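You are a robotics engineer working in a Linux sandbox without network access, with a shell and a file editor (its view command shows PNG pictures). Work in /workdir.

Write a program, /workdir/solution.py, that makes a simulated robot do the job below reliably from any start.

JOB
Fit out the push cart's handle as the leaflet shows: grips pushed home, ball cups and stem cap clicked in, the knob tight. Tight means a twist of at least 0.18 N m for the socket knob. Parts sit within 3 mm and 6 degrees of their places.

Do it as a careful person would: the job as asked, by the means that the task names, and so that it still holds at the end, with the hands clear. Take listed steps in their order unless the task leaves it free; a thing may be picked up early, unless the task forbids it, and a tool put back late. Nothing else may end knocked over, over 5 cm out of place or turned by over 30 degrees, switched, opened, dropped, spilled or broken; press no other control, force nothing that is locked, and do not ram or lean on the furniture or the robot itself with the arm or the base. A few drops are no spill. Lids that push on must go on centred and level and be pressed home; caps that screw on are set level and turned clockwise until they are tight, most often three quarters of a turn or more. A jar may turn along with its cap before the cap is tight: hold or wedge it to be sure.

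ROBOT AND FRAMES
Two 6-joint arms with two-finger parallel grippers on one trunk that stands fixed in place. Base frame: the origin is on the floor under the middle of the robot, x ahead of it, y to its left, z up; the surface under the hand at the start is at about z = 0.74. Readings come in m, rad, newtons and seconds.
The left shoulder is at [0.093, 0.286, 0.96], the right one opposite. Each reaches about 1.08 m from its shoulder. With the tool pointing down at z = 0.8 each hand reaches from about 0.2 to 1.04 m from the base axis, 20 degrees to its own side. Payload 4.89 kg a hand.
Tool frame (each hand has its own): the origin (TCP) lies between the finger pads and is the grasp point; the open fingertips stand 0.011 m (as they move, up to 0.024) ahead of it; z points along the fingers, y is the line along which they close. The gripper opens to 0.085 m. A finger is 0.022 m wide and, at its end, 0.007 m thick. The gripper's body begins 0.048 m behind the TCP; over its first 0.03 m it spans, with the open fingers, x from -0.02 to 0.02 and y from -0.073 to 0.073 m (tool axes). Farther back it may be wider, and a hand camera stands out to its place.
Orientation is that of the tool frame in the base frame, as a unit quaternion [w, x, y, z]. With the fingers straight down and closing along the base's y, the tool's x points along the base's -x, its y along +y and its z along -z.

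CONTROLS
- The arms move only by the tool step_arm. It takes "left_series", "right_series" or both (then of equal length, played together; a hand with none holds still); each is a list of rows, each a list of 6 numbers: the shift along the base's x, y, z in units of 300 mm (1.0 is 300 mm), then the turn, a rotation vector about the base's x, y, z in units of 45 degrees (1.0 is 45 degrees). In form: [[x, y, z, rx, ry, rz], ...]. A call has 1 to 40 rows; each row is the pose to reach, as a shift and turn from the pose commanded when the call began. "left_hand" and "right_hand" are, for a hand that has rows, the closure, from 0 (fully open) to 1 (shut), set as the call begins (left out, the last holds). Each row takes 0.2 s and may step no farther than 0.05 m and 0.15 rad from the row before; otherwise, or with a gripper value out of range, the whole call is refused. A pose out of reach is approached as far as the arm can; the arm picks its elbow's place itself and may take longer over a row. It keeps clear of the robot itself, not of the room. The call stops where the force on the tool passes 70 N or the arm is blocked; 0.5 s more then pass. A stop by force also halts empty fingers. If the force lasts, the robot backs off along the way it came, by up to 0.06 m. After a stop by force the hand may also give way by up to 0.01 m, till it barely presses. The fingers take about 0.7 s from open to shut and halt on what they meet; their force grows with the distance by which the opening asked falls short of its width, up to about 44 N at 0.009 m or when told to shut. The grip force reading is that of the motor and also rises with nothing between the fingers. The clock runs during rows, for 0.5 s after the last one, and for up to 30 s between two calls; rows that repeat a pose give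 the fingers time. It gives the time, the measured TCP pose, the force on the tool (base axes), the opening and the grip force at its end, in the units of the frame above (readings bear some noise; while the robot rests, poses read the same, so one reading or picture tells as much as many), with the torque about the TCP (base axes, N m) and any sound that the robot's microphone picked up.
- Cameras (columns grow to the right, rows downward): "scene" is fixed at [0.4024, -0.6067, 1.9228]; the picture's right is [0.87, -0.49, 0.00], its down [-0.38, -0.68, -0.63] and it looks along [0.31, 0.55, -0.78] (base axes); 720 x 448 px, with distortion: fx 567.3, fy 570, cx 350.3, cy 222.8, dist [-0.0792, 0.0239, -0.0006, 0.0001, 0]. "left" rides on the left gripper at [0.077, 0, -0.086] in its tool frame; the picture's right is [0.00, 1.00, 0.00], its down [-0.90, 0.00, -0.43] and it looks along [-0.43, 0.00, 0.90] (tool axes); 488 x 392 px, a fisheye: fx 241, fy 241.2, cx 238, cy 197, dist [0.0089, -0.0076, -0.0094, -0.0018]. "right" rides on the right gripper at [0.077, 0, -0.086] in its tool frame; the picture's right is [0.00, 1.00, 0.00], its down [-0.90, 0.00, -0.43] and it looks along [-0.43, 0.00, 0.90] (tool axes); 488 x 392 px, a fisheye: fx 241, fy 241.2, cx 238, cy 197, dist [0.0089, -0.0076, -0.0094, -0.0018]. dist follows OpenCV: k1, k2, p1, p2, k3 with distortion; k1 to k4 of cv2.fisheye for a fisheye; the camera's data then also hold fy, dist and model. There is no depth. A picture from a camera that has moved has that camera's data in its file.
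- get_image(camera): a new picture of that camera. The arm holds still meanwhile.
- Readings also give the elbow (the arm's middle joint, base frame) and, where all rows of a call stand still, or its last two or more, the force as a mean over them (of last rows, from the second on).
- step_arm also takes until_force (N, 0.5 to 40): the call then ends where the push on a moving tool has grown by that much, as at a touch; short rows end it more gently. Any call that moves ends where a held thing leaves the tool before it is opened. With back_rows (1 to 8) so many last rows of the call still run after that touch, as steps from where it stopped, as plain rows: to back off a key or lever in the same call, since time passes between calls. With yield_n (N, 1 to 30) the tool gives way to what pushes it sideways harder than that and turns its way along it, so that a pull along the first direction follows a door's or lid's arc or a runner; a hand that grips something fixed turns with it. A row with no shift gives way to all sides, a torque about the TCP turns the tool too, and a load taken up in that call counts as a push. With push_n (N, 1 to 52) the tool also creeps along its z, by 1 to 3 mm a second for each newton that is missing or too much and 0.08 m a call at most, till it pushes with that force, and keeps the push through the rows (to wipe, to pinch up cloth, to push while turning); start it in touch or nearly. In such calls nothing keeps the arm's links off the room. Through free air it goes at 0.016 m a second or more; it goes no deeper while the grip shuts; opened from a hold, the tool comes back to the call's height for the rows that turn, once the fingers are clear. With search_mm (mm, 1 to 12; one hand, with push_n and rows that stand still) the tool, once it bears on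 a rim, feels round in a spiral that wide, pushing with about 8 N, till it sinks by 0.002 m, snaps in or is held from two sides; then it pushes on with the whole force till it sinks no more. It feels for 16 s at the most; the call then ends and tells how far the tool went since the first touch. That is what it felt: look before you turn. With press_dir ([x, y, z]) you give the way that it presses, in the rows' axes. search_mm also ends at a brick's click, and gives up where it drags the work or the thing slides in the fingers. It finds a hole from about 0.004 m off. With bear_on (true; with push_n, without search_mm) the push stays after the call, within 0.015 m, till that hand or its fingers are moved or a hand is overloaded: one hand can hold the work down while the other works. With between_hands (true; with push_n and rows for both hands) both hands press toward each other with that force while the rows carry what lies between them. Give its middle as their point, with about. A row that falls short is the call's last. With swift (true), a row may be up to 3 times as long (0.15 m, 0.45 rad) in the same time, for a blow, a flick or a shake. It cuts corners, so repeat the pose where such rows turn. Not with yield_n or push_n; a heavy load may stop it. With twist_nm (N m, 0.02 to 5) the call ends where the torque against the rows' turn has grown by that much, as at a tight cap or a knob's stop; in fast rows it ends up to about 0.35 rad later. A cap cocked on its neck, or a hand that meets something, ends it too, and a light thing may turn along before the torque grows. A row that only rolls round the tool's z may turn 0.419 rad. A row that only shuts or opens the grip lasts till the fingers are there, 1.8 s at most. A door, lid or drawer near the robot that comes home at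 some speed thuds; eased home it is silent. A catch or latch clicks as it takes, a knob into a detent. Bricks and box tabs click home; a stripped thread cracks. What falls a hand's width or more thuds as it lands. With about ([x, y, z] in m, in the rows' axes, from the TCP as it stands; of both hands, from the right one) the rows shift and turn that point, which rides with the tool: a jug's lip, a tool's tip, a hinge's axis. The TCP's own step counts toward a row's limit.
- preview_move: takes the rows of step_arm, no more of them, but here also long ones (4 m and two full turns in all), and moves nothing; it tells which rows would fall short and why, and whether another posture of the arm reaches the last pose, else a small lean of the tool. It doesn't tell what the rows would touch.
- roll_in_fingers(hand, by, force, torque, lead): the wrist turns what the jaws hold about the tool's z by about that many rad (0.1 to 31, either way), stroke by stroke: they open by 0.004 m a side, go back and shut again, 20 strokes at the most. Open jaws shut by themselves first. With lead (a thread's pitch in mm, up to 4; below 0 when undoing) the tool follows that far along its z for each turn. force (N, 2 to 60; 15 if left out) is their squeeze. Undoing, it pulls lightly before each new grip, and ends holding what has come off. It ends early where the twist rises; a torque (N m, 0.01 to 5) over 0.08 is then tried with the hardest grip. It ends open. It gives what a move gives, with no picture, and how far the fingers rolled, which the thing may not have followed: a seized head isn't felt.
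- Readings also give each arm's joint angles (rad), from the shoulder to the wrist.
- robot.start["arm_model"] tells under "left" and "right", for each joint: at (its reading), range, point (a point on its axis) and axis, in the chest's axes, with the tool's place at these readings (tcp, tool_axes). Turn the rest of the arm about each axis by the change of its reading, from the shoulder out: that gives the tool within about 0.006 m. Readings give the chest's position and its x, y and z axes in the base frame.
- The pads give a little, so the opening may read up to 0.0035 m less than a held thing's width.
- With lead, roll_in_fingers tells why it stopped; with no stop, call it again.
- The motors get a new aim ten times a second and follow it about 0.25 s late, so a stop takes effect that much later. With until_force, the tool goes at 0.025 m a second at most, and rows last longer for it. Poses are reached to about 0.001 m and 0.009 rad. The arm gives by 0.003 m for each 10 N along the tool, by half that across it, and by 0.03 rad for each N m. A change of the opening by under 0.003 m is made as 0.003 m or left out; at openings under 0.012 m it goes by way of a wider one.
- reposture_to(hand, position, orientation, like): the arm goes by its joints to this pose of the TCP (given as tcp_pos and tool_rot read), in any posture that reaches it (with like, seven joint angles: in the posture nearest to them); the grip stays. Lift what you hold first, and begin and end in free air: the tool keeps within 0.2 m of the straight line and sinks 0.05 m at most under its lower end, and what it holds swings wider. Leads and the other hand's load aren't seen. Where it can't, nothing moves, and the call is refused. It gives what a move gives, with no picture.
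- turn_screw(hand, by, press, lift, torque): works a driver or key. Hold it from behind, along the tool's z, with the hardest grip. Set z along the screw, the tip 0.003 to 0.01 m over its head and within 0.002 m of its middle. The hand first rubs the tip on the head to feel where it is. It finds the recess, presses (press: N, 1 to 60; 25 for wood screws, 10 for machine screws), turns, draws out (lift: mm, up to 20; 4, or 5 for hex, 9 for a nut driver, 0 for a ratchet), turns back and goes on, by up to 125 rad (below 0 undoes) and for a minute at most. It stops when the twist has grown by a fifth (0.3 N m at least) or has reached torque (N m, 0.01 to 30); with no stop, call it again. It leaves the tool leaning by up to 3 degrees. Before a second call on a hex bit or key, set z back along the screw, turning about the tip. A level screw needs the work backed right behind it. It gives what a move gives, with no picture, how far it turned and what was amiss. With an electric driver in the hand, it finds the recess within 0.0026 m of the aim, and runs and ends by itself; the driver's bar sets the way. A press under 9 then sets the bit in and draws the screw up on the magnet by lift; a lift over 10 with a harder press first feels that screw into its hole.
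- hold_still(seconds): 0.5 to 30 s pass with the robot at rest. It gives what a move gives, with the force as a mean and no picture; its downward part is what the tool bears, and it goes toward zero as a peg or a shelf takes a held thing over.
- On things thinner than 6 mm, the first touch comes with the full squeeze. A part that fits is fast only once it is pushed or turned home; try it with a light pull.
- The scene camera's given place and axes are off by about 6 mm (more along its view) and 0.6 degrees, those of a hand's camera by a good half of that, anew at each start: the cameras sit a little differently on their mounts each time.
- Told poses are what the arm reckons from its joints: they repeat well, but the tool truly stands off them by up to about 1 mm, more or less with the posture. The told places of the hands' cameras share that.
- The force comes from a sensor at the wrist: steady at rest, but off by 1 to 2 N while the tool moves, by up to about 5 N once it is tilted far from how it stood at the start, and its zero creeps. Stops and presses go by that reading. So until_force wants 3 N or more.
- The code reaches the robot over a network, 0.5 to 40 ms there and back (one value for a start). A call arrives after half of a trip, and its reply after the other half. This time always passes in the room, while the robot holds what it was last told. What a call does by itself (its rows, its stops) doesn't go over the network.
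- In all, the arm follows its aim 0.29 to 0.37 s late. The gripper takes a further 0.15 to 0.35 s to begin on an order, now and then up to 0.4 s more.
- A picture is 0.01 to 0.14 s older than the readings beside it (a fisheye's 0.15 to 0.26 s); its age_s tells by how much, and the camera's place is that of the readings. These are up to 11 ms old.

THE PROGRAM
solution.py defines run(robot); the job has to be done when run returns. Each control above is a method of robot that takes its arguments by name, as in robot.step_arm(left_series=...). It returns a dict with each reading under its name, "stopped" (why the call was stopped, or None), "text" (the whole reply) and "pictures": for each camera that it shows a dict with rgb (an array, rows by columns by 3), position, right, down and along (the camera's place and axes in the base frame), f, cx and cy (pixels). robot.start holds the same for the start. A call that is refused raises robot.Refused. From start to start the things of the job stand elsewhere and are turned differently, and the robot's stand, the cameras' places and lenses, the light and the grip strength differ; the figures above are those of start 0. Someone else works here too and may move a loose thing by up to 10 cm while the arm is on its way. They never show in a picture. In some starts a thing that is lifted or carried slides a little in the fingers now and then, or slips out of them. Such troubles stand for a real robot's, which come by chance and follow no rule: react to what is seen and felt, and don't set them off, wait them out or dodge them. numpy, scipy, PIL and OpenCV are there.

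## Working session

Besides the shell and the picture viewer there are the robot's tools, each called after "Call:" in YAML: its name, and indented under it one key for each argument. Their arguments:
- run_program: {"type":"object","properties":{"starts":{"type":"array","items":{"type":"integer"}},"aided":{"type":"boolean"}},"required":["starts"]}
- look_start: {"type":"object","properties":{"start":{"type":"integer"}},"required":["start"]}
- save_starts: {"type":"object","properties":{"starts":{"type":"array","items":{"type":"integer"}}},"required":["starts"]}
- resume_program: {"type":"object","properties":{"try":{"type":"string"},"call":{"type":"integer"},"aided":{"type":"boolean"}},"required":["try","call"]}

Start 0 reads:
time_s: 0.0
left_tcp_pos: [0.6715, 0.431, 1.0391]
left_tool_rot: [0.0, 0.0, 1.0, 0.0]
left_ft_force: [0.0, 0.0, 0.0]
left_wrist_torque: [0.0, 0.0, 0.0]
left_gripper_width: 0.0852
left_finger_force: 0.1
left_joint angles: [-0.239, 0.274, 0.0, 1.524, 1.798, 1.571, -0.239]
left_elbow: [0.1731, 0.44, 1.3688]
right_tcp_pos: [0.6724, -0.2357, 1.0216]
right_tool_rot: [0.0, 0.001, 1.0, 0.0]
right_ft_force: [0.0, 0.0, 0.0]
right_wrist_torque: [0.0, 0.0, 0.0]
right_gripper_width: 0.0852
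right_finger_force: 0.2
right_joint angles: [0.082, 0.349, 0.0, 1.468, 1.817, 1.571, 0.084]
right_elbow: [0.204, -0.4008, 1.3591]
chest position: [0.0001, -0.0, 0.9602]
chest axes: [[1.0, -0.0004, 0.0], [0.0004, 1.0, 0.0], [0.0, 0.0, 1.0]]
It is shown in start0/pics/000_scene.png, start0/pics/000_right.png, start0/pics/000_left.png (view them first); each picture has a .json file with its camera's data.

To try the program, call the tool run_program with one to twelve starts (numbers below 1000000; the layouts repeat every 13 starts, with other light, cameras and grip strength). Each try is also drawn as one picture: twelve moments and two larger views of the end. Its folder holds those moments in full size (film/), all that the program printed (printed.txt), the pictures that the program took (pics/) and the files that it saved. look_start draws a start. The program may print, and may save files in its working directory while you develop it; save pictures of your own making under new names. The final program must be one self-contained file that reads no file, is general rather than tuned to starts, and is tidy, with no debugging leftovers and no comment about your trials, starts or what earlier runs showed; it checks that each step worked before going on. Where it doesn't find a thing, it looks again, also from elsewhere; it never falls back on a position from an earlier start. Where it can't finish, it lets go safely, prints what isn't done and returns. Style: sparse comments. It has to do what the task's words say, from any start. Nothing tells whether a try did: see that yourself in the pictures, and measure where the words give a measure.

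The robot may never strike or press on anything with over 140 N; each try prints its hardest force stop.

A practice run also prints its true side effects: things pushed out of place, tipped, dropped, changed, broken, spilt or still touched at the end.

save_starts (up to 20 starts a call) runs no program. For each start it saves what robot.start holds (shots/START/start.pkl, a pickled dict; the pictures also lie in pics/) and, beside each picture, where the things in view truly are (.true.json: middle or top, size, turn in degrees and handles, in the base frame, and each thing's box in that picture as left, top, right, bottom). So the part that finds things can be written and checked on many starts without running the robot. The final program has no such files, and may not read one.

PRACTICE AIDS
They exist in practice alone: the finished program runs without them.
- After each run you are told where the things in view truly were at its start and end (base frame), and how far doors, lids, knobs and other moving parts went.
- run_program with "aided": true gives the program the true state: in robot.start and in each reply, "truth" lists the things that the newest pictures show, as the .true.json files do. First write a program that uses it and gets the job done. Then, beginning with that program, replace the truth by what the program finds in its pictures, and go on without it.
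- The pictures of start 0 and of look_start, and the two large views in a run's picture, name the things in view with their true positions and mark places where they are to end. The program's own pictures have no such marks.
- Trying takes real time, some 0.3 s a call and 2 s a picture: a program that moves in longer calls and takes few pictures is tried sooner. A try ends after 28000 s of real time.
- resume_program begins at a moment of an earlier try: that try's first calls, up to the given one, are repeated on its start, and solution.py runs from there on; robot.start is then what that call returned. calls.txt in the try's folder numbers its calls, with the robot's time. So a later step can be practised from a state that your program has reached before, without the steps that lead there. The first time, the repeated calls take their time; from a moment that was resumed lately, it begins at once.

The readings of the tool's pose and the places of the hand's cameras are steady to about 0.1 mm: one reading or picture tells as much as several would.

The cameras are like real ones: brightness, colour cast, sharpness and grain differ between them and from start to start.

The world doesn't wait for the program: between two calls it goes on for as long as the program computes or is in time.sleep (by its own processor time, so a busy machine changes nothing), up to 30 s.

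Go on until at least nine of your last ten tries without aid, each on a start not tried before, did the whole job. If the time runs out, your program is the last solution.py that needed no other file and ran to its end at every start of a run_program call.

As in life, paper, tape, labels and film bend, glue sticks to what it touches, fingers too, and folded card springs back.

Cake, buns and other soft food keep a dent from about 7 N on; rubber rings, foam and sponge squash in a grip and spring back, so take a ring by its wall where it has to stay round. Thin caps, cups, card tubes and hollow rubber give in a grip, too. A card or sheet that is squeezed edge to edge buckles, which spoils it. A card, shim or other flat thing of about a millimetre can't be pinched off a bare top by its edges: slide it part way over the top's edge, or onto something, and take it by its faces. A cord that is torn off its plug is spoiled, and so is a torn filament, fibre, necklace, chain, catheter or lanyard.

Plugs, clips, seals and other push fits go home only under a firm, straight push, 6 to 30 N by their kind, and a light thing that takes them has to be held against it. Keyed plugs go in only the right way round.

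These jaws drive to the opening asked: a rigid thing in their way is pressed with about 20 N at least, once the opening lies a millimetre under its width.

```bash
cd /workdir; ls -laR . | head -50; cat start0/pics/*.json; nproc; free -g; python3 -c "import cv2, scipy, numpy; print(cv2.__version__, scipy.__version__, numpy.__version__)"
```

```text
.:
total 16
drwxr-xr-x  4 agent agent 4096 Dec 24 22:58 .
drwxr-xr-x 22 root  root  4096 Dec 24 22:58 ..
drwxr-xr-x  2 agent agent 4096 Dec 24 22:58 pics
drwxr-xr-x  3 agent agent 4096 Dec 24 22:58 start0

./pics:
total 8
drwxr-xr-x 2 agent agent 4096 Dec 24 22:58 .
drwxr-xr-x 4 agent agent 4096 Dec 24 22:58 ..

./start0:
total 12
drwxr-xr-x 3 agent agent 4096 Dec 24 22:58 .
drwxr-xr-x 4 agent agent 4096 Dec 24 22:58 ..
drwxr-xr-x 2 agent agent 4096 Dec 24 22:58 pics

./start0/pics:
total 992
drwxr-xr-x 2 agent agent   4096 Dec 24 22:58 .
drwxr-xr-x 3 agent agent   4096 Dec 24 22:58 ..
-rw-r--r-- 1 agent agent    274 Jan  1  1970 000_left.json
-rw-r--r-- 1 agent agent 282657 Jan  1  1970 000_left.png
-rw-r--r-- 1 agent agent    275 Jan  1  1970 000_right.json
-rw-r--r-- 1 agent agent 276390 Jan  1  1970 000_right.png
-rw-r--r-- 1 agent agent    278 Jan  1  1970 000_scene.json
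-rw-r--r-- 1 agent agent 428270 Jan  1  1970 000_scene.png
{"position": [0.5943, 0.4314, 1.1254], "right": [0.002, 1.0, -0.0004], "down": [0.9026, -0.0017, 0.4305], "along": [0.4305, -0.0013, -0.9026], "f": 241.0, "cx": 238.0, "cy": 197.0, "fy": 241.2, "dist": [0.0089, -0.0076, -0.0094, -0.0018], "model": "fisheye", "age_s": 0.257}{"position": [0.5949, -0.2361, 1.1079], "right": [0.0034, 1.0, -0.0011], "down": [0.9026, -0.0026, 0.4304], "along": [0.4304, -0.0024, -0.9026], "f": 241.0, "cx": 238.0, "cy": 197.0, "fy": 241.2, "dist": [0.0089, -0.0076, -0.0094, -0.0018], "model": "fisheye", "age_s": 0.19}{"position": [0.4024, -0.6067, 1.9228], "right": [0.8703, -0.4926, 0.0], "down": [-0.3835, -0.6776, -0.6275], "along": [0.3091, 0.5461, -0.7786], "f": 567.3, "cx": 350.3, "cy": 222.8, "fy": 570.0, "dist": [-0.0792, 0.0239, -0.0006, 0.0001, 0], "model": "radial", "age_s": 0.039}2
               total        used        free      shared  buff/cache   available
Mem:               3           0           3           0           0           3
Swap:              0           0           0
4.12.0 1.16.1 2.3.5
```

View /workdir/start0/pics/000_scene.png

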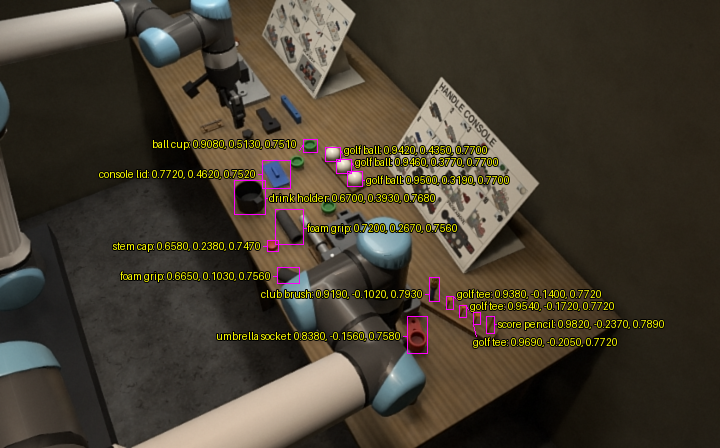

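View /workdir/start0/pics/000_right.png

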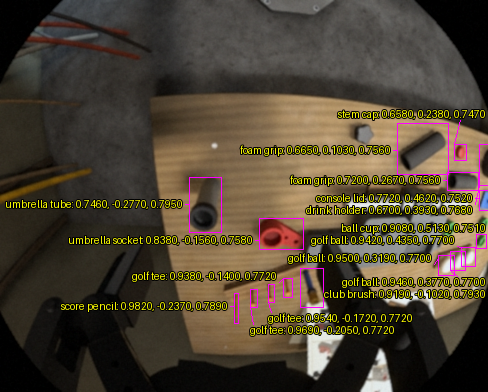

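View /workdir/start0/pics/000_left.png

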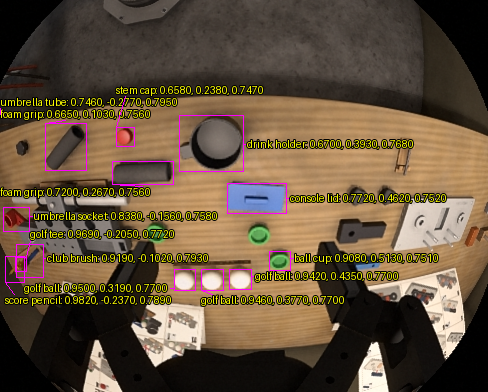

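Call:
save_starts:
  starts: [0,1,2,3,4,5,6,7,8,9,10,11,12]

```text
shots/0: start.pkl, pics/000_scene.true.json, pics/000_right.true.json, pics/000_left.true.json
shots/1: start.pkl, pics/000_scene.true.json, pics/000_right.true.json, pics/000_left.true.json
shots/2: start.pkl, pics/000_scene.true.json, pics/000_right.true.json, pics/000_left.true.json
shots/3: start.pkl, pics/000_scene.true.json, pics/000_right.true.json, pics/000_left.true.json
shots/4: start.pkl, pics/000_scene.true.json, pics/000_right.true.json, pics/000_left.true.json
shots/5: start.pkl, pics/000_scene.true.json, pics/000_right.true.json, pics/000_left.true.json
shots/6: start.pkl, pics/000_scene.true.json, pics/000_right.true.json, pics/000_left.true.json
shots/7: start.pkl, pics/000_scene.true.json, pics/000_right.true.json, pics/000_left.true.json
shots/8: start.pkl, pics/000_scene.true.json, pics/000_right.true.json, pics/000_left.true.json
shots/9: start.pkl, pics/000_scene.true.json, pics/000_right.true.json, pics/000_left.true.json
shots/10: start.pkl, pics/000_scene.true.json, pics/000_right.true.json, pics/000_left.true.json
shots/11: start.pkl, pics/000_scene.true.json, pics/000_right.true.json, pics/000_left.true.json
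shots/12: start.pkl, pics/000_scene.true.json, pics/000_right.true.json, pics/000_left.true.json
```

```bash
cd /workdir; ls -R shots/0; cat shots/0/pics/000_scene.true.json; echo; python3 -c "
import pickle
s=pickle.load(open('shots/0/start.pkl','rb'))
for k,v in s.items():
    if k=='pictures':
        for c,p in v.items(): print(c,{a:(b.shape if hasattr(b,'shape') and b.ndim>1 else b) for a,b in p.items()})
    else: print(k,v)
"
```

```text
shots/0:
pics
start.pkl

shots/0/pics:
000_left.json
000_left.png
000_left.true.json
000_right.json
000_right.png
000_right.true.json
000_scene.json
000_scene.png
000_scene.true.json
{"time_s": 0.0, "things": [{"name": "foam grip", "centre": [0.72, 0.267, 0.756], "size": [0.1, 0.033, 0.033], "yaw": -89.0, "tilt": 0, "foot_top_z": [0.74, 0.773], "box": [275, 209, 303, 244]}, {"name": "foam grip", "centre": [0.665, 0.103, 0.756], "size": [0.1, 0.033, 0.033], "yaw": -57.0, "tilt": 0, "foot_top_z": [0.74, 0.773], "box": [277, 267, 299, 283]}, {"name": "golf ball", "centre": [0.942, 0.435, 0.77], "size": [0.043, 0.043, 0.043], "yaw": -86.0, "tilt": 0, "foot_top_z": [0.749, 0.791], "box": [325, 147, 340, 161]}, {"name": "golf ball", "centre": [0.946, 0.377, 0.77], "size": [0.043, 0.043, 0.043], "yaw": -86.0, "tilt": 0, "foot_top_z": [0.749, 0.791], "box": [336, 159, 351, 173]}, {"name": "golf ball", "centre": [0.95, 0.319, 0.77], "size": [0.043, 0.043, 0.043], "yaw": -86.0, "tilt": 0, "foot_top_z": [0.749, 0.791], "box": [347, 171, 362, 186]}, {"name": "golf tee", "centre": [0.938, -0.14, 0.772], "size": [0.011, 0.011, 0.054], "yaw": -65.0, "tilt": 3, "foot_top_z": [0.745, 0.799], "box": [446, 296, 453, 309]}, {"name": "golf tee", "centre": [0.954, -0.172, 0.772], "size": [0.011, 0.011, 0.054], "yaw": -65.0, "tilt": 3, "foot_top_z": [0.745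, 0.799], "box": [459, 305, 466, 317]}, {"name": "golf tee", "centre": [0.969, -0.205, 0.772], "size": [0.011, 0.011, 0.054], "yaw": -65.0, "tilt": 3, "foot_top_z": [0.745, 0.799], "box": [473, 312, 480, 324]}, {"name": "score pencil", "centre": [0.982, -0.237, 0.789], "size": [0.007, 0.007, 0.088], "yaw": -65.0, "tilt": 0, "foot_top_z": [0.745, 0.833], "box": [486, 316, 494, 333]}, {"name": "club brush", "centre": [0.919, -0.102, 0.793], "size": [0.018, 0.018, 0.096], "yaw": -65.0, "tilt": 0, "foot_top_z": [0.745, 0.841], "box": [429, 277, 439, 301]}, {"name": "console lid", "centre": [0.772, 0.462, 0.752], "size": [0.098, 0.05, 0.024], "yaw": -93.0, "tilt": 0, "foot_top_z": [0.74, 0.764], "box": [262, 160, 290, 188]}, {"name": "drink holder", "centre": [0.67, 0.393, 0.768], "size": [0.091, 0.076, 0.056], "yaw": -78.0, "tilt": 0, "foot_top_z": [0.74, 0.796], "box": [234, 180, 265, 214]}, {"name": "umbrella socket", "centre": [0.838, -0.156, 0.758], "size": [0.089, 0.042, 0.036], "yaw": -116.0, "tilt": 0, "foot_top_z": [0.74, 0.776], "box": [407, 316, 427, 353]}, {"name": "umbrella tube", "centre": [0.746, -0.277, 0.795], "size": [0.036, 0.036, 0.11], "yaw": -98.0, "tilt": 0, "foot_top_z": [0.74, 0.85]}, {"name": "stem cap", "centre": [0.658, 0.238, 0.747], "size": [0.028, 0.028, 0.014], "yaw": -56.0, "tilt": 0, "foot_top_z": [0.74, 0.754], "box": [267, 240, 278, 251]}, {"name": "ball cup", "centre": [0.908, 0.513, 0.751], "size": [0.04, 0.04, 0.022], "yaw": -106.0, "tilt": 0, "foot_top_z": [0.74, 0.762], "box": [303, 139, 317, 152]}]}
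stopped None
text time_s: 0.0
left_tcp_pos: [0.6715, 0.431, 1.0391]
left_tool_rot: [0.0, 0.0, 1.0, 0.0]
left_ft_force: [0.0, 0.0, 0.0]
left_wrist_torque: [0.0, 0.0, 0.0]
left_gripper_width: 0.0852
left_finger_force: 0.1
left_joint angles: [-0.239, 0.274, 0.0, 1.524, 1.798, 1.571, -0.239]
left_elbow: [0.1731, 0.44, 1.3688]
right_tcp_pos: [0.6724, -0.2357, 1.0216]
right_tool_rot: [0.0, 0.001, 1.0, 0.0]
right_ft_force: [0.0, 0.0, 0.0]
right_wrist_torque: [0.0, 0.0, 0.0]
right_gripper_width: 0.0852
right_finger_force: 0.2
right_joint angles: [0.082, 0.349, 0.0, 1.468, 1.817, 1.571, 0.084]
right_elbow: [0.204, -0.4008, 1.3591]
chest position: [0.0001, -0.0, 0.9602]
chest axes: [[1.0, -0.0004, 0.0], [0.0004, 1.0, 0.0], [0.0, 0.0, 1.0]]
time_s 0.0
left_tcp_pos [0.6715, 0.431, 1.0391]
left_tool_rot [0.0, 0.0, 1.0, 0.0]
left_ft_force [0.0, 0.0, 0.0]
left_wrist_torque [0.0, 0.0, 0.0]
left_gripper_width 0.0852
left_finger_force 0.1
left_joint angles [-0.239, 0.274, 0.0, 1.524, 1.798, 1.571, -0.239]
left_elbow [0.1731, 0.44, 1.3688]
right_tcp_pos [0.6724, -0.2357, 1.0216]
right_tool_rot [0.0, 0.001, 1.0, 0.0]
right_ft_force [0.0, 0.0, 0.0]
right_wrist_torque [0.0, 0.0, 0.0]
right_gripper_width 0.0852
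right_finger_force 0.2
right_joint angles [0.082, 0.349, 0.0, 1.468, 1.817, 1.571, 0.084]
right_elbow [0.204, -0.4008, 1.3591]
chest position [0.0001, -0.0, 0.9602]
chest axes [[1.0, -0.0004, 0.0], [0.0004, 1.0, 0.0], [0.0, 0.0, 1.0]]
scene {'position': array([ 0.4024, -0.6067,  1.9228]), 'right': array([ 0.8703, -0.4926,  0.    ]), 'down': array([-0.3835, -0.6776, -0.6275]), 'along': array([ 0.3091,  0.5461, -0.7786]), 'f': 567.3, 'cx': 350.3, 'cy': 222.8, 'fy': 570.0, 'dist': array([-0.0792,  0.0239, -0.0006,  0.0001,  0.    ]), 'model': 'radial', 'age_s': 0.039, 'rgb': (448, 720, 3)}
right {'position': array([ 0.5949, -0.2361,  1.1079]), 'right': array([ 0.0034,  1.    , -0.0011]), 'down': array([ 0.9026, -0.0026,  0.4304]), 'along': array([ 0.4304, -0.0024, -0.9026]), 'f': 241.0, 'cx': 238.0, 'cy': 197.0, 'fy': 241.2, 'dist': array([ 0.0089, -0.0076, -0.0094, -0.0018]), 'model': 'fisheye', 'age_s': 0.19, 'rgb': (392, 488, 3)}
left {'position': array([0.5943, 0.4314, 1.1254]), 'right': array([ 2.e-03,  1.e+00, -4.e-04]), 'down': array([ 0.9026, -0.0017,  0.4305]), 'along': array([ 0.4305, -0.0013, -0.9026]), 'f': 241.0, 'cx': 238.0, 'cy': 197.0, 'fy': 241.2, 'dist': array([ 0.0089, -0.0076, -0.0094, -0.0018]), 'model': 'fisheye', 'age_s': 0.257, 'rgb': (392, 488, 3)}
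arm_model {'left': {'at': [-0.23928, 0.27332, 0.0, 1.52437, 1.79769, 1.57062, -0.23911], 'range': [[-2.96706, 2.96706], [-1.65806, 1.95477], [0.0, 0.0], [0.03491, 2.86234], [-1.15192, 4.76475], [-2.96706, 2.96706], [-3.05433, 3.05433]], 'point': [[0.06, 0.42, 0.0], [0.0927, 0.2859, 0.0], [0.0927, 0.2859, 0.0], [0.1731, 0.4404, 0.4092], [0.5442, 0.5309, 0.3211], [0.5743, 0.4075, 0.3211], [0.6715, 0.4312, 0.2211]], 'axis': [[0.0, 0.0, -1.0], [-0.237, 0.9715, 0.0], [0.0, 0.0, 0.0], [-0.237, 0.9715, 0.0], [0.237, -0.9715, 0.0], [0.9715, 0.237, 0.0], [0.0, 0.0002, 1.0]], 'slides': [False, False, False, False, False, False, False], 'tcp': [0.6715, 0.4312, 0.079], 'tool_axes': [[-1.0, -0.0001, 0.0], [-0.0001, 1.0, -0.0002], [0.0, -0.0002, -1.0]]}, 'right': {'at': [0.08186, 0.34889, 0.0, 1.46835, 1.81706, 1.57132, 0.08308], 'range': [[-2.96706, 2.96706], [-1.65806, 1.95477], [0.0, 0.0], [0.03491, 2.86234], [-1.15192, 4.76475], [-2.96706, 2.96706], [-3.05433, 3.05433]], 'point': [[0.06, -0.42, 0.0], [0.0487, -0.2825, 0.0], [0.0487, -0.2825, 0.0], [0.2042, -0.4011, 0.3994], [0.5831, -0.37, 0.3038], [0.5727, -0.2434, 0.3038], [0.6724, -0.2353, 0.2038]], 'axis': [[0.0, 0.0, 1.0], [-0.0818, 0.9966, 0.0], [0.0, 0.0, 0.0], [-0.0818, 0.9966, 0.0], [0.0818, -0.9966, 0.0], [-0.9966, -0.0818, 0.0001], [-0.0001, -0.0005, -1.0]], 'slides': [False, False, False, False, False, False, False], 'tcp': [0.6724, -0.2354, 0.0617], 'tool_axes': [[-1.0, 0.0011, 0.0001], [0.0011, 1.0, -0.0005], [-0.0001, -0.0005, -1.0]]}}
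```

```bash
cd /workdir; mkdir -p v; python3 -c "
import pickle,cv2,numpy as np
for i in range(13):
    s=pickle.load(open(f'shots/{i}/start.pkl','rb'))
    for c in ['scene','left','right']:
        im=s['pictures'][c]['rgb'][:,:,::-1]
        k=2 if c=='scene' else 3
        cv2.imwrite(f'v/s{i}_{c}.png',cv2.resize(im,None,fx=k,fy=k,interpolation=cv2.INTER_CUBIC))
"
```

```text
(no output)
```

View /workdir/v/s0_scene.png

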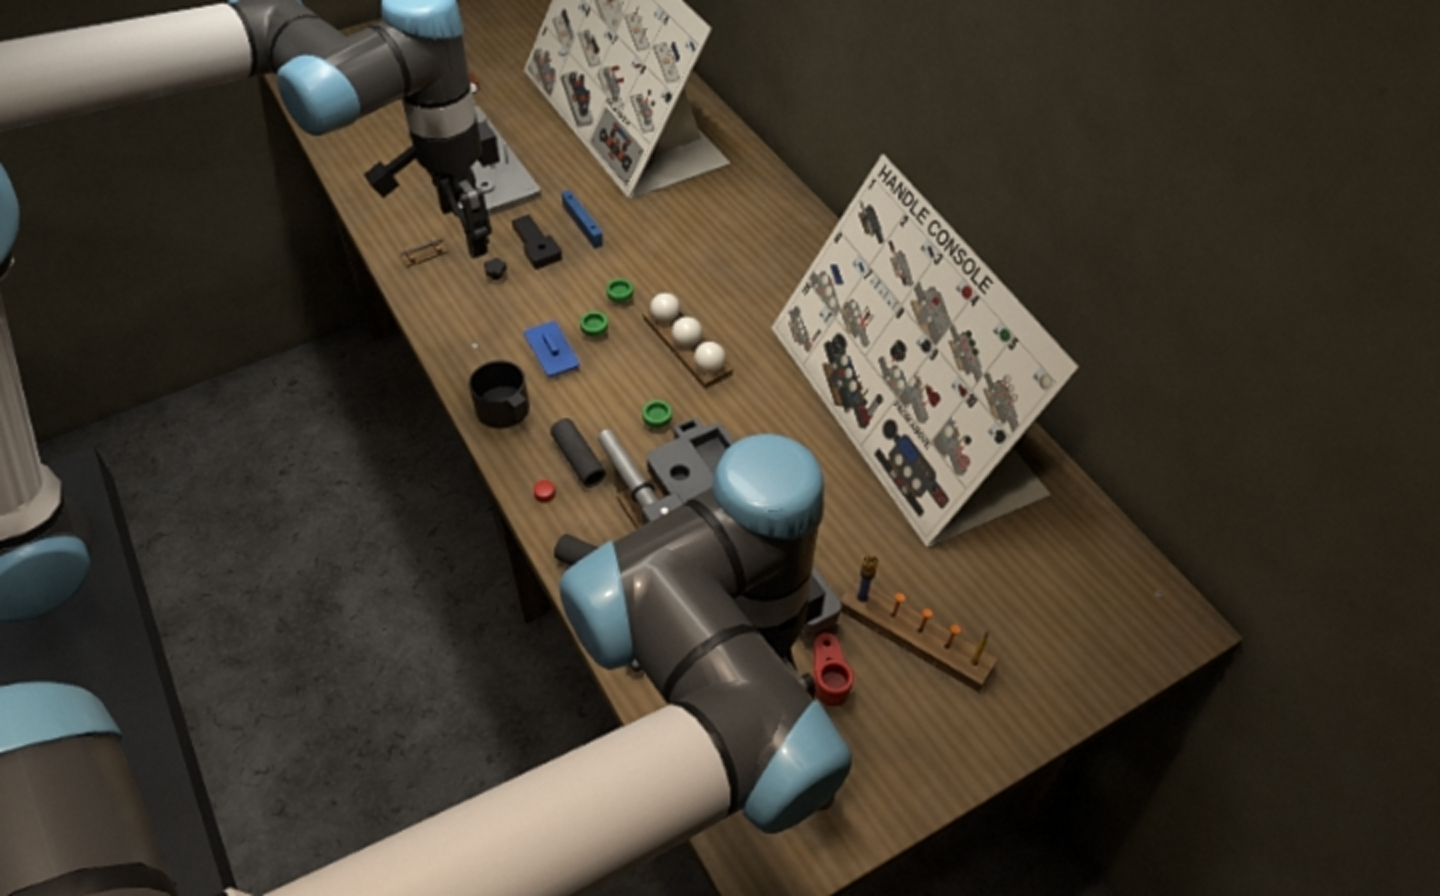

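View /workdir/v/s0_left.png

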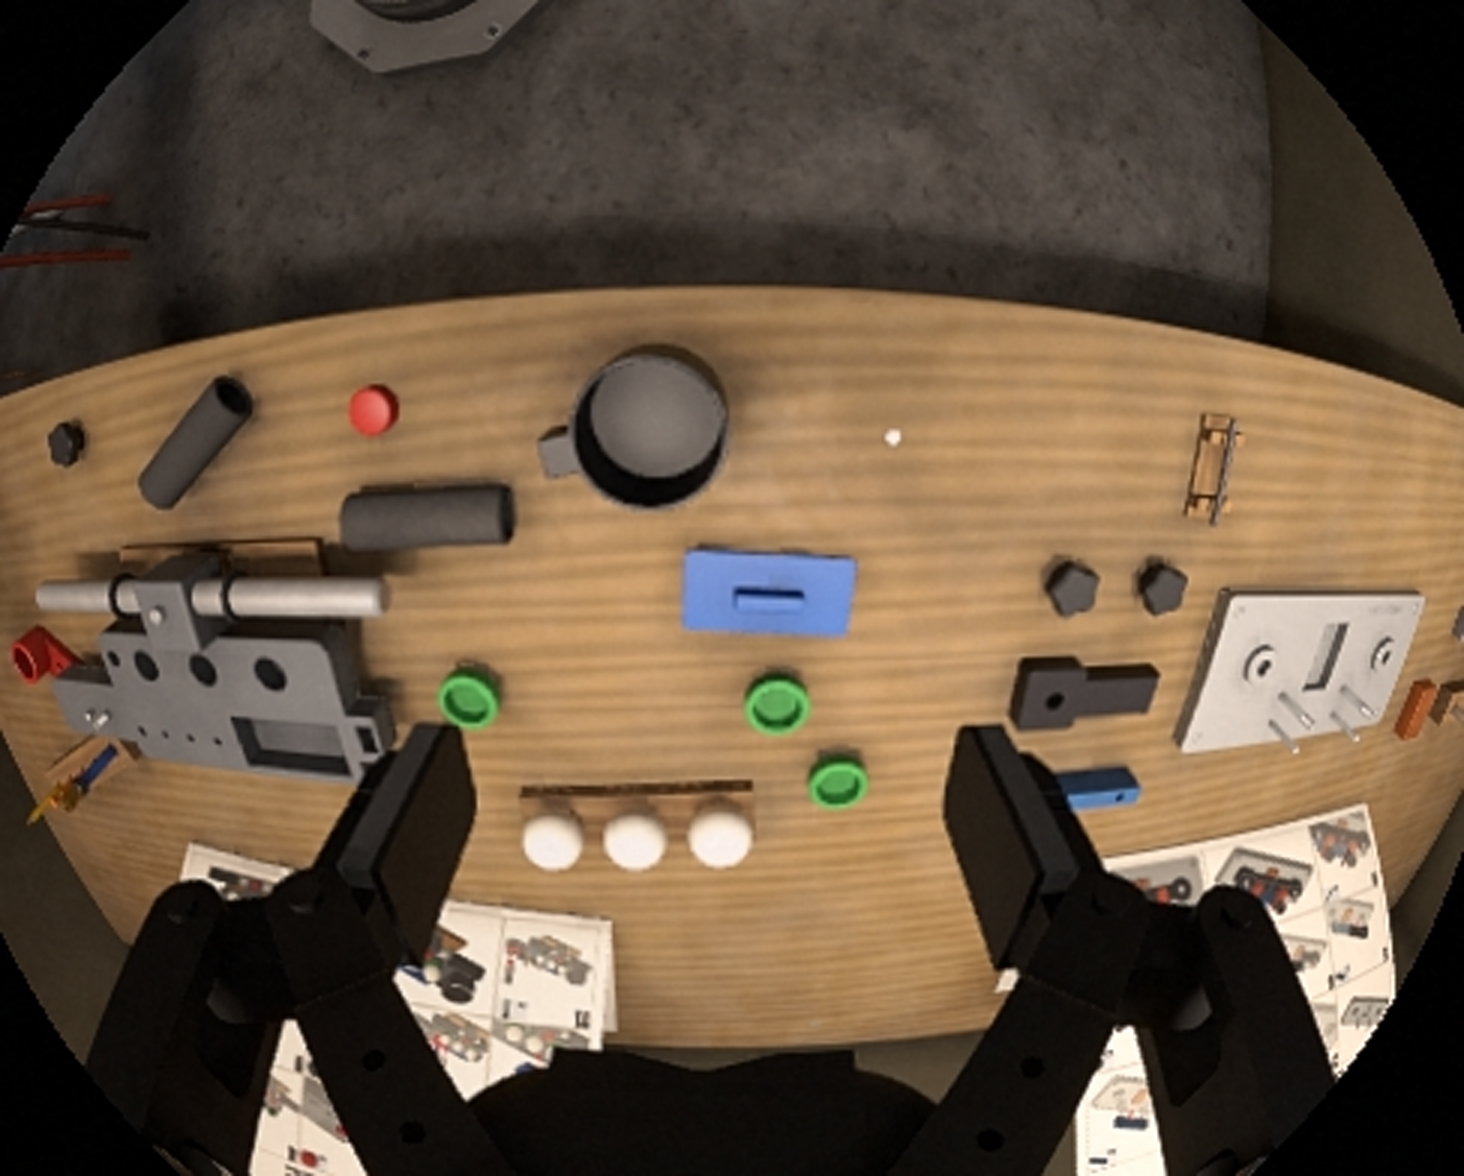

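View /workdir/v/s0_right.png

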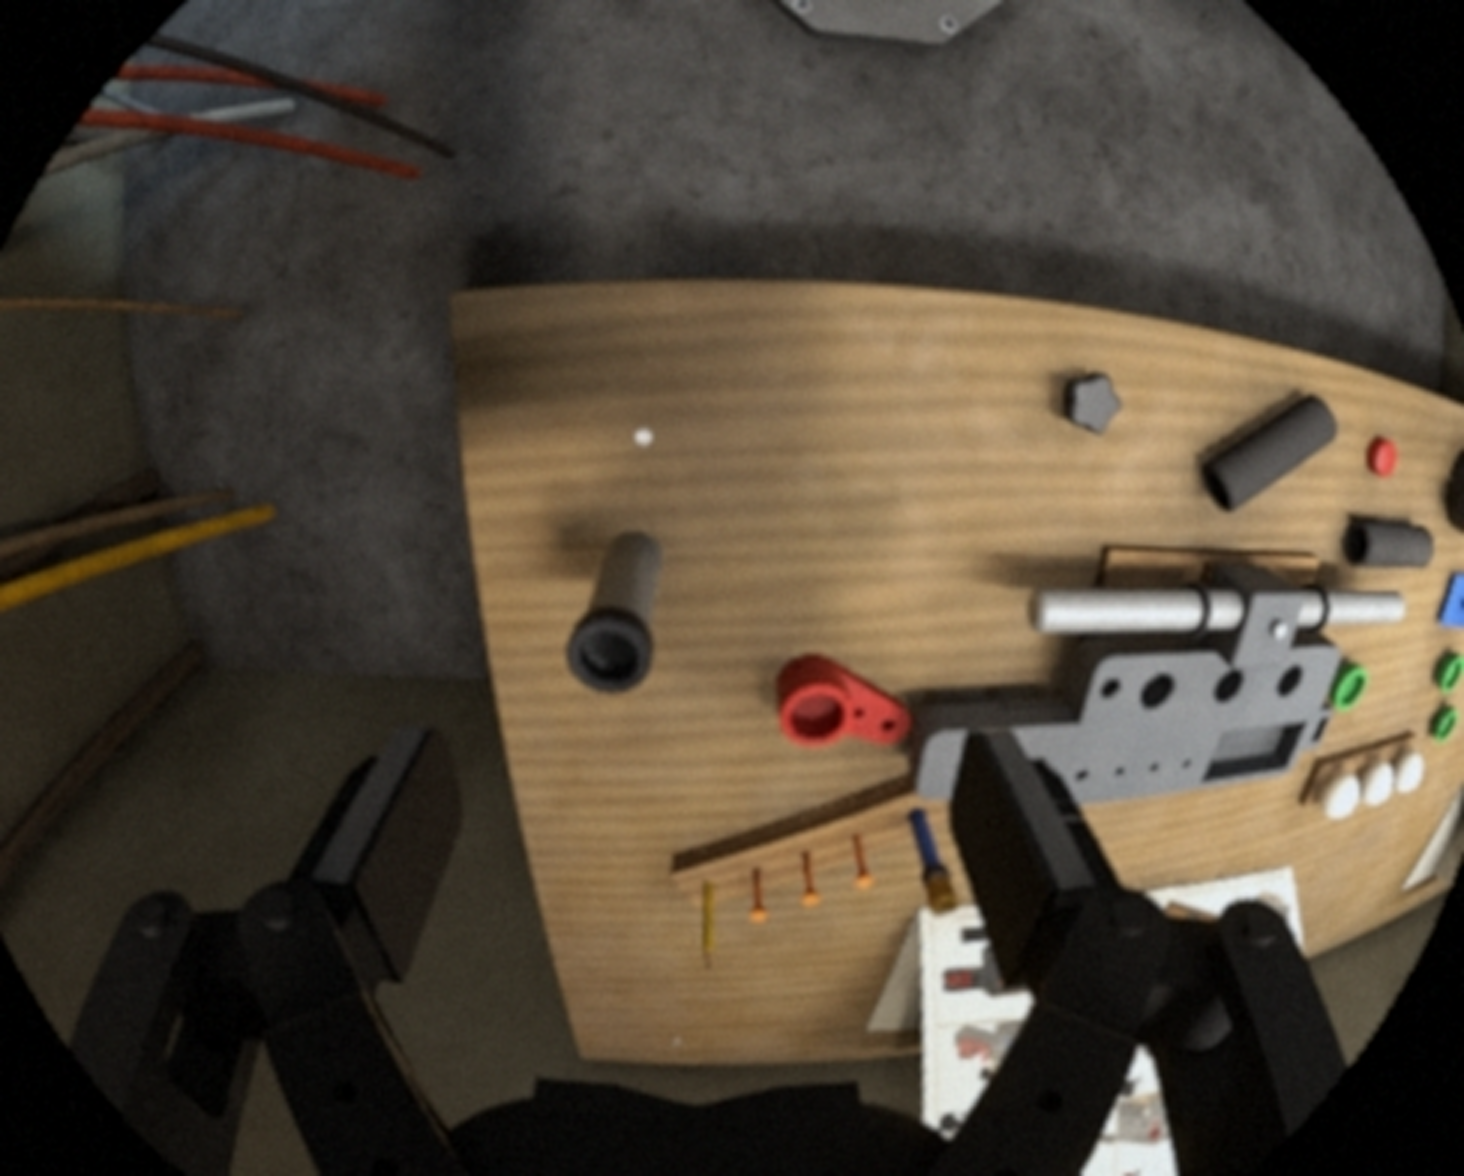

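```bash
cd /workdir; python3 -c "
import pickle,cv2,numpy as np
ims=[]
for i in range(13):
    s=pickle.load(open(f'shots/{i}/start.pkl','rb'))
    im=s['pictures']['scene']['rgb'][:,:,::-1].copy()
    cv2.putText(im,str(i),(10,30),0,1,(0,255,255),2)
    ims.append(im)
    print(i,s['left_tcp_pos'],s['right_tcp_pos'],s['chest position'],s['pictures']['scene']['position'], s['pictures']['left']['f'], s['pictures']['left']['rgb'].shape, s['pictures']['scene']['rgb'].shape)
for k in range(2):
    cv2.imwrite(f'v/m{k}.png',np.vstack([np.hstack(ims[1+k*6+j*2:1+k*6+j*2+2]) for j in range(3)]))
"; cat shots/0/pics/000_left.true.json | head -c 600
```

```text
0 [0.6715, 0.431, 1.0391] [0.6724, -0.2357, 1.0216] [0.0001, -0.0, 0.9602] [ 0.4024 -0.6067  1.9228] 241.0 (392, 488, 3) (448, 720, 3)
1 [0.5055, 0.2439, 1.0719] [0.5346, -0.167, 1.0934] [-0.0002, -0.0001, 0.9599] [0.5087 0.8651 1.4434] 241.0 (392, 488, 3) (448, 720, 3)
2 [0.4917, 0.2681, 1.0956] [0.6231, -0.2161, 1.0313] [-0.0, 0.0001, 0.96] [ 0.6258 -0.4859  1.7166] 241.0 (392, 488, 3) (448, 720, 3)
3 [0.6411, 0.296, 1.1022] [0.5298, -0.1837, 1.0235] [0.0001, 0.0001, 0.96] [ 0.4851 -0.5802  1.4226] 241.0 (392, 488, 3) (448, 720, 3)
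4 [0.698, 0.3522, 1.0256] [0.6936, -0.2653, 1.0424] [0.0002, -0.0, 0.9599] [ 0.2419 -0.2918  1.5767] 241.0 (392, 488, 3) (448, 720, 3)
5 [0.5447, 0.2773, 1.0322] [0.677, -0.174, 1.0121] [0.0002, -0.0, 0.9601] [0.4584 0.8055 1.4193] 241.0 (392, 488, 3) (448, 720, 3)
6 [0.6016, 0.3819, 1.1124] [0.5933, -0.2271, 1.0158] [0.0, -0.0001, 0.96] [ 0.5804 -0.5933  1.5431] 241.0 (392, 488, 3) (448, 720, 3)
7 [0.3725, 0.6534, 1.0187] [0.5245, -0.197, 1.0314] [-0.0001, -0.0001, 0.96] [0.1451 0.5296 1.7252] 241.0 (392, 488, 3) (448, 720, 3)
8 [0.6003, 0.3917, 1.0176] [0.5292, -0.1825, 1.0383] [0.0001, -0.0, 0.96] [0.6667 1.0849 1.7053] 241.0 (392, 488, 3) (448, 720, 3)
9 [0.6243, 0.2993, 1.1163] [0.6206, -0.1316, 1.0695] [0.0001, 0.0, 0.96] [0.5056 0.7617 1.5513] 241.0 (392, 488, 3) (448, 720, 3)
10 [0.3719, 0.634, 1.0809] [0.6239, -0.2192, 1.1072] [0.0002, -0.0, 0.9602] [0.2301 0.7015 1.6911] 241.0 (392, 488, 3) (448, 720, 3)
11 [0.6158, 0.3389, 1.0731] [0.5247, -0.1996, 1.0141] [0.0001, 0.0001, 0.9599] [ 0.6338 -0.4366  1.6604] 241.0 (392, 488, 3) (448, 720, 3)
12 [0.6694, 0.3867, 1.0664] [0.5512, -0.1004, 1.0413] [-0.0, -0.0001, 0.96] [ 0.4761 -0.4408  1.596 ] 241.0 (392, 488, 3) (448, 720, 3)
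{"time_s": 0.0, "things": [{"name": "foam grip", "centre": [0.72, 0.267, 0.756], "size": [0.1, 0.033, 0.033], "yaw": -89.0, "tilt": 0, "foot_top_z": [0.74, 0.773], "box": [112, 161, 173, 184]}, {"name": "foam grip", "centre": [0.665, 0.103, 0.756], "size": [0.1, 0.033, 0.033], "yaw": -57.0, "tilt": 0, "foot_top_z": [0.74, 0.773], "box": [45, 123, 86, 170]}, {"name": "golf ball", "centre": [0.942, 0.435, 0.77], "size": [0.043, 0.043, 0.043], "yaw": -86.0, "tilt": 0, "foot_top_z": [0.749, 0.791], "box": [229, 269, 251, 289]}, {"name": "golf ball", "centre": [0.946, 0.377, 0.77], "size": [0.043, 
```

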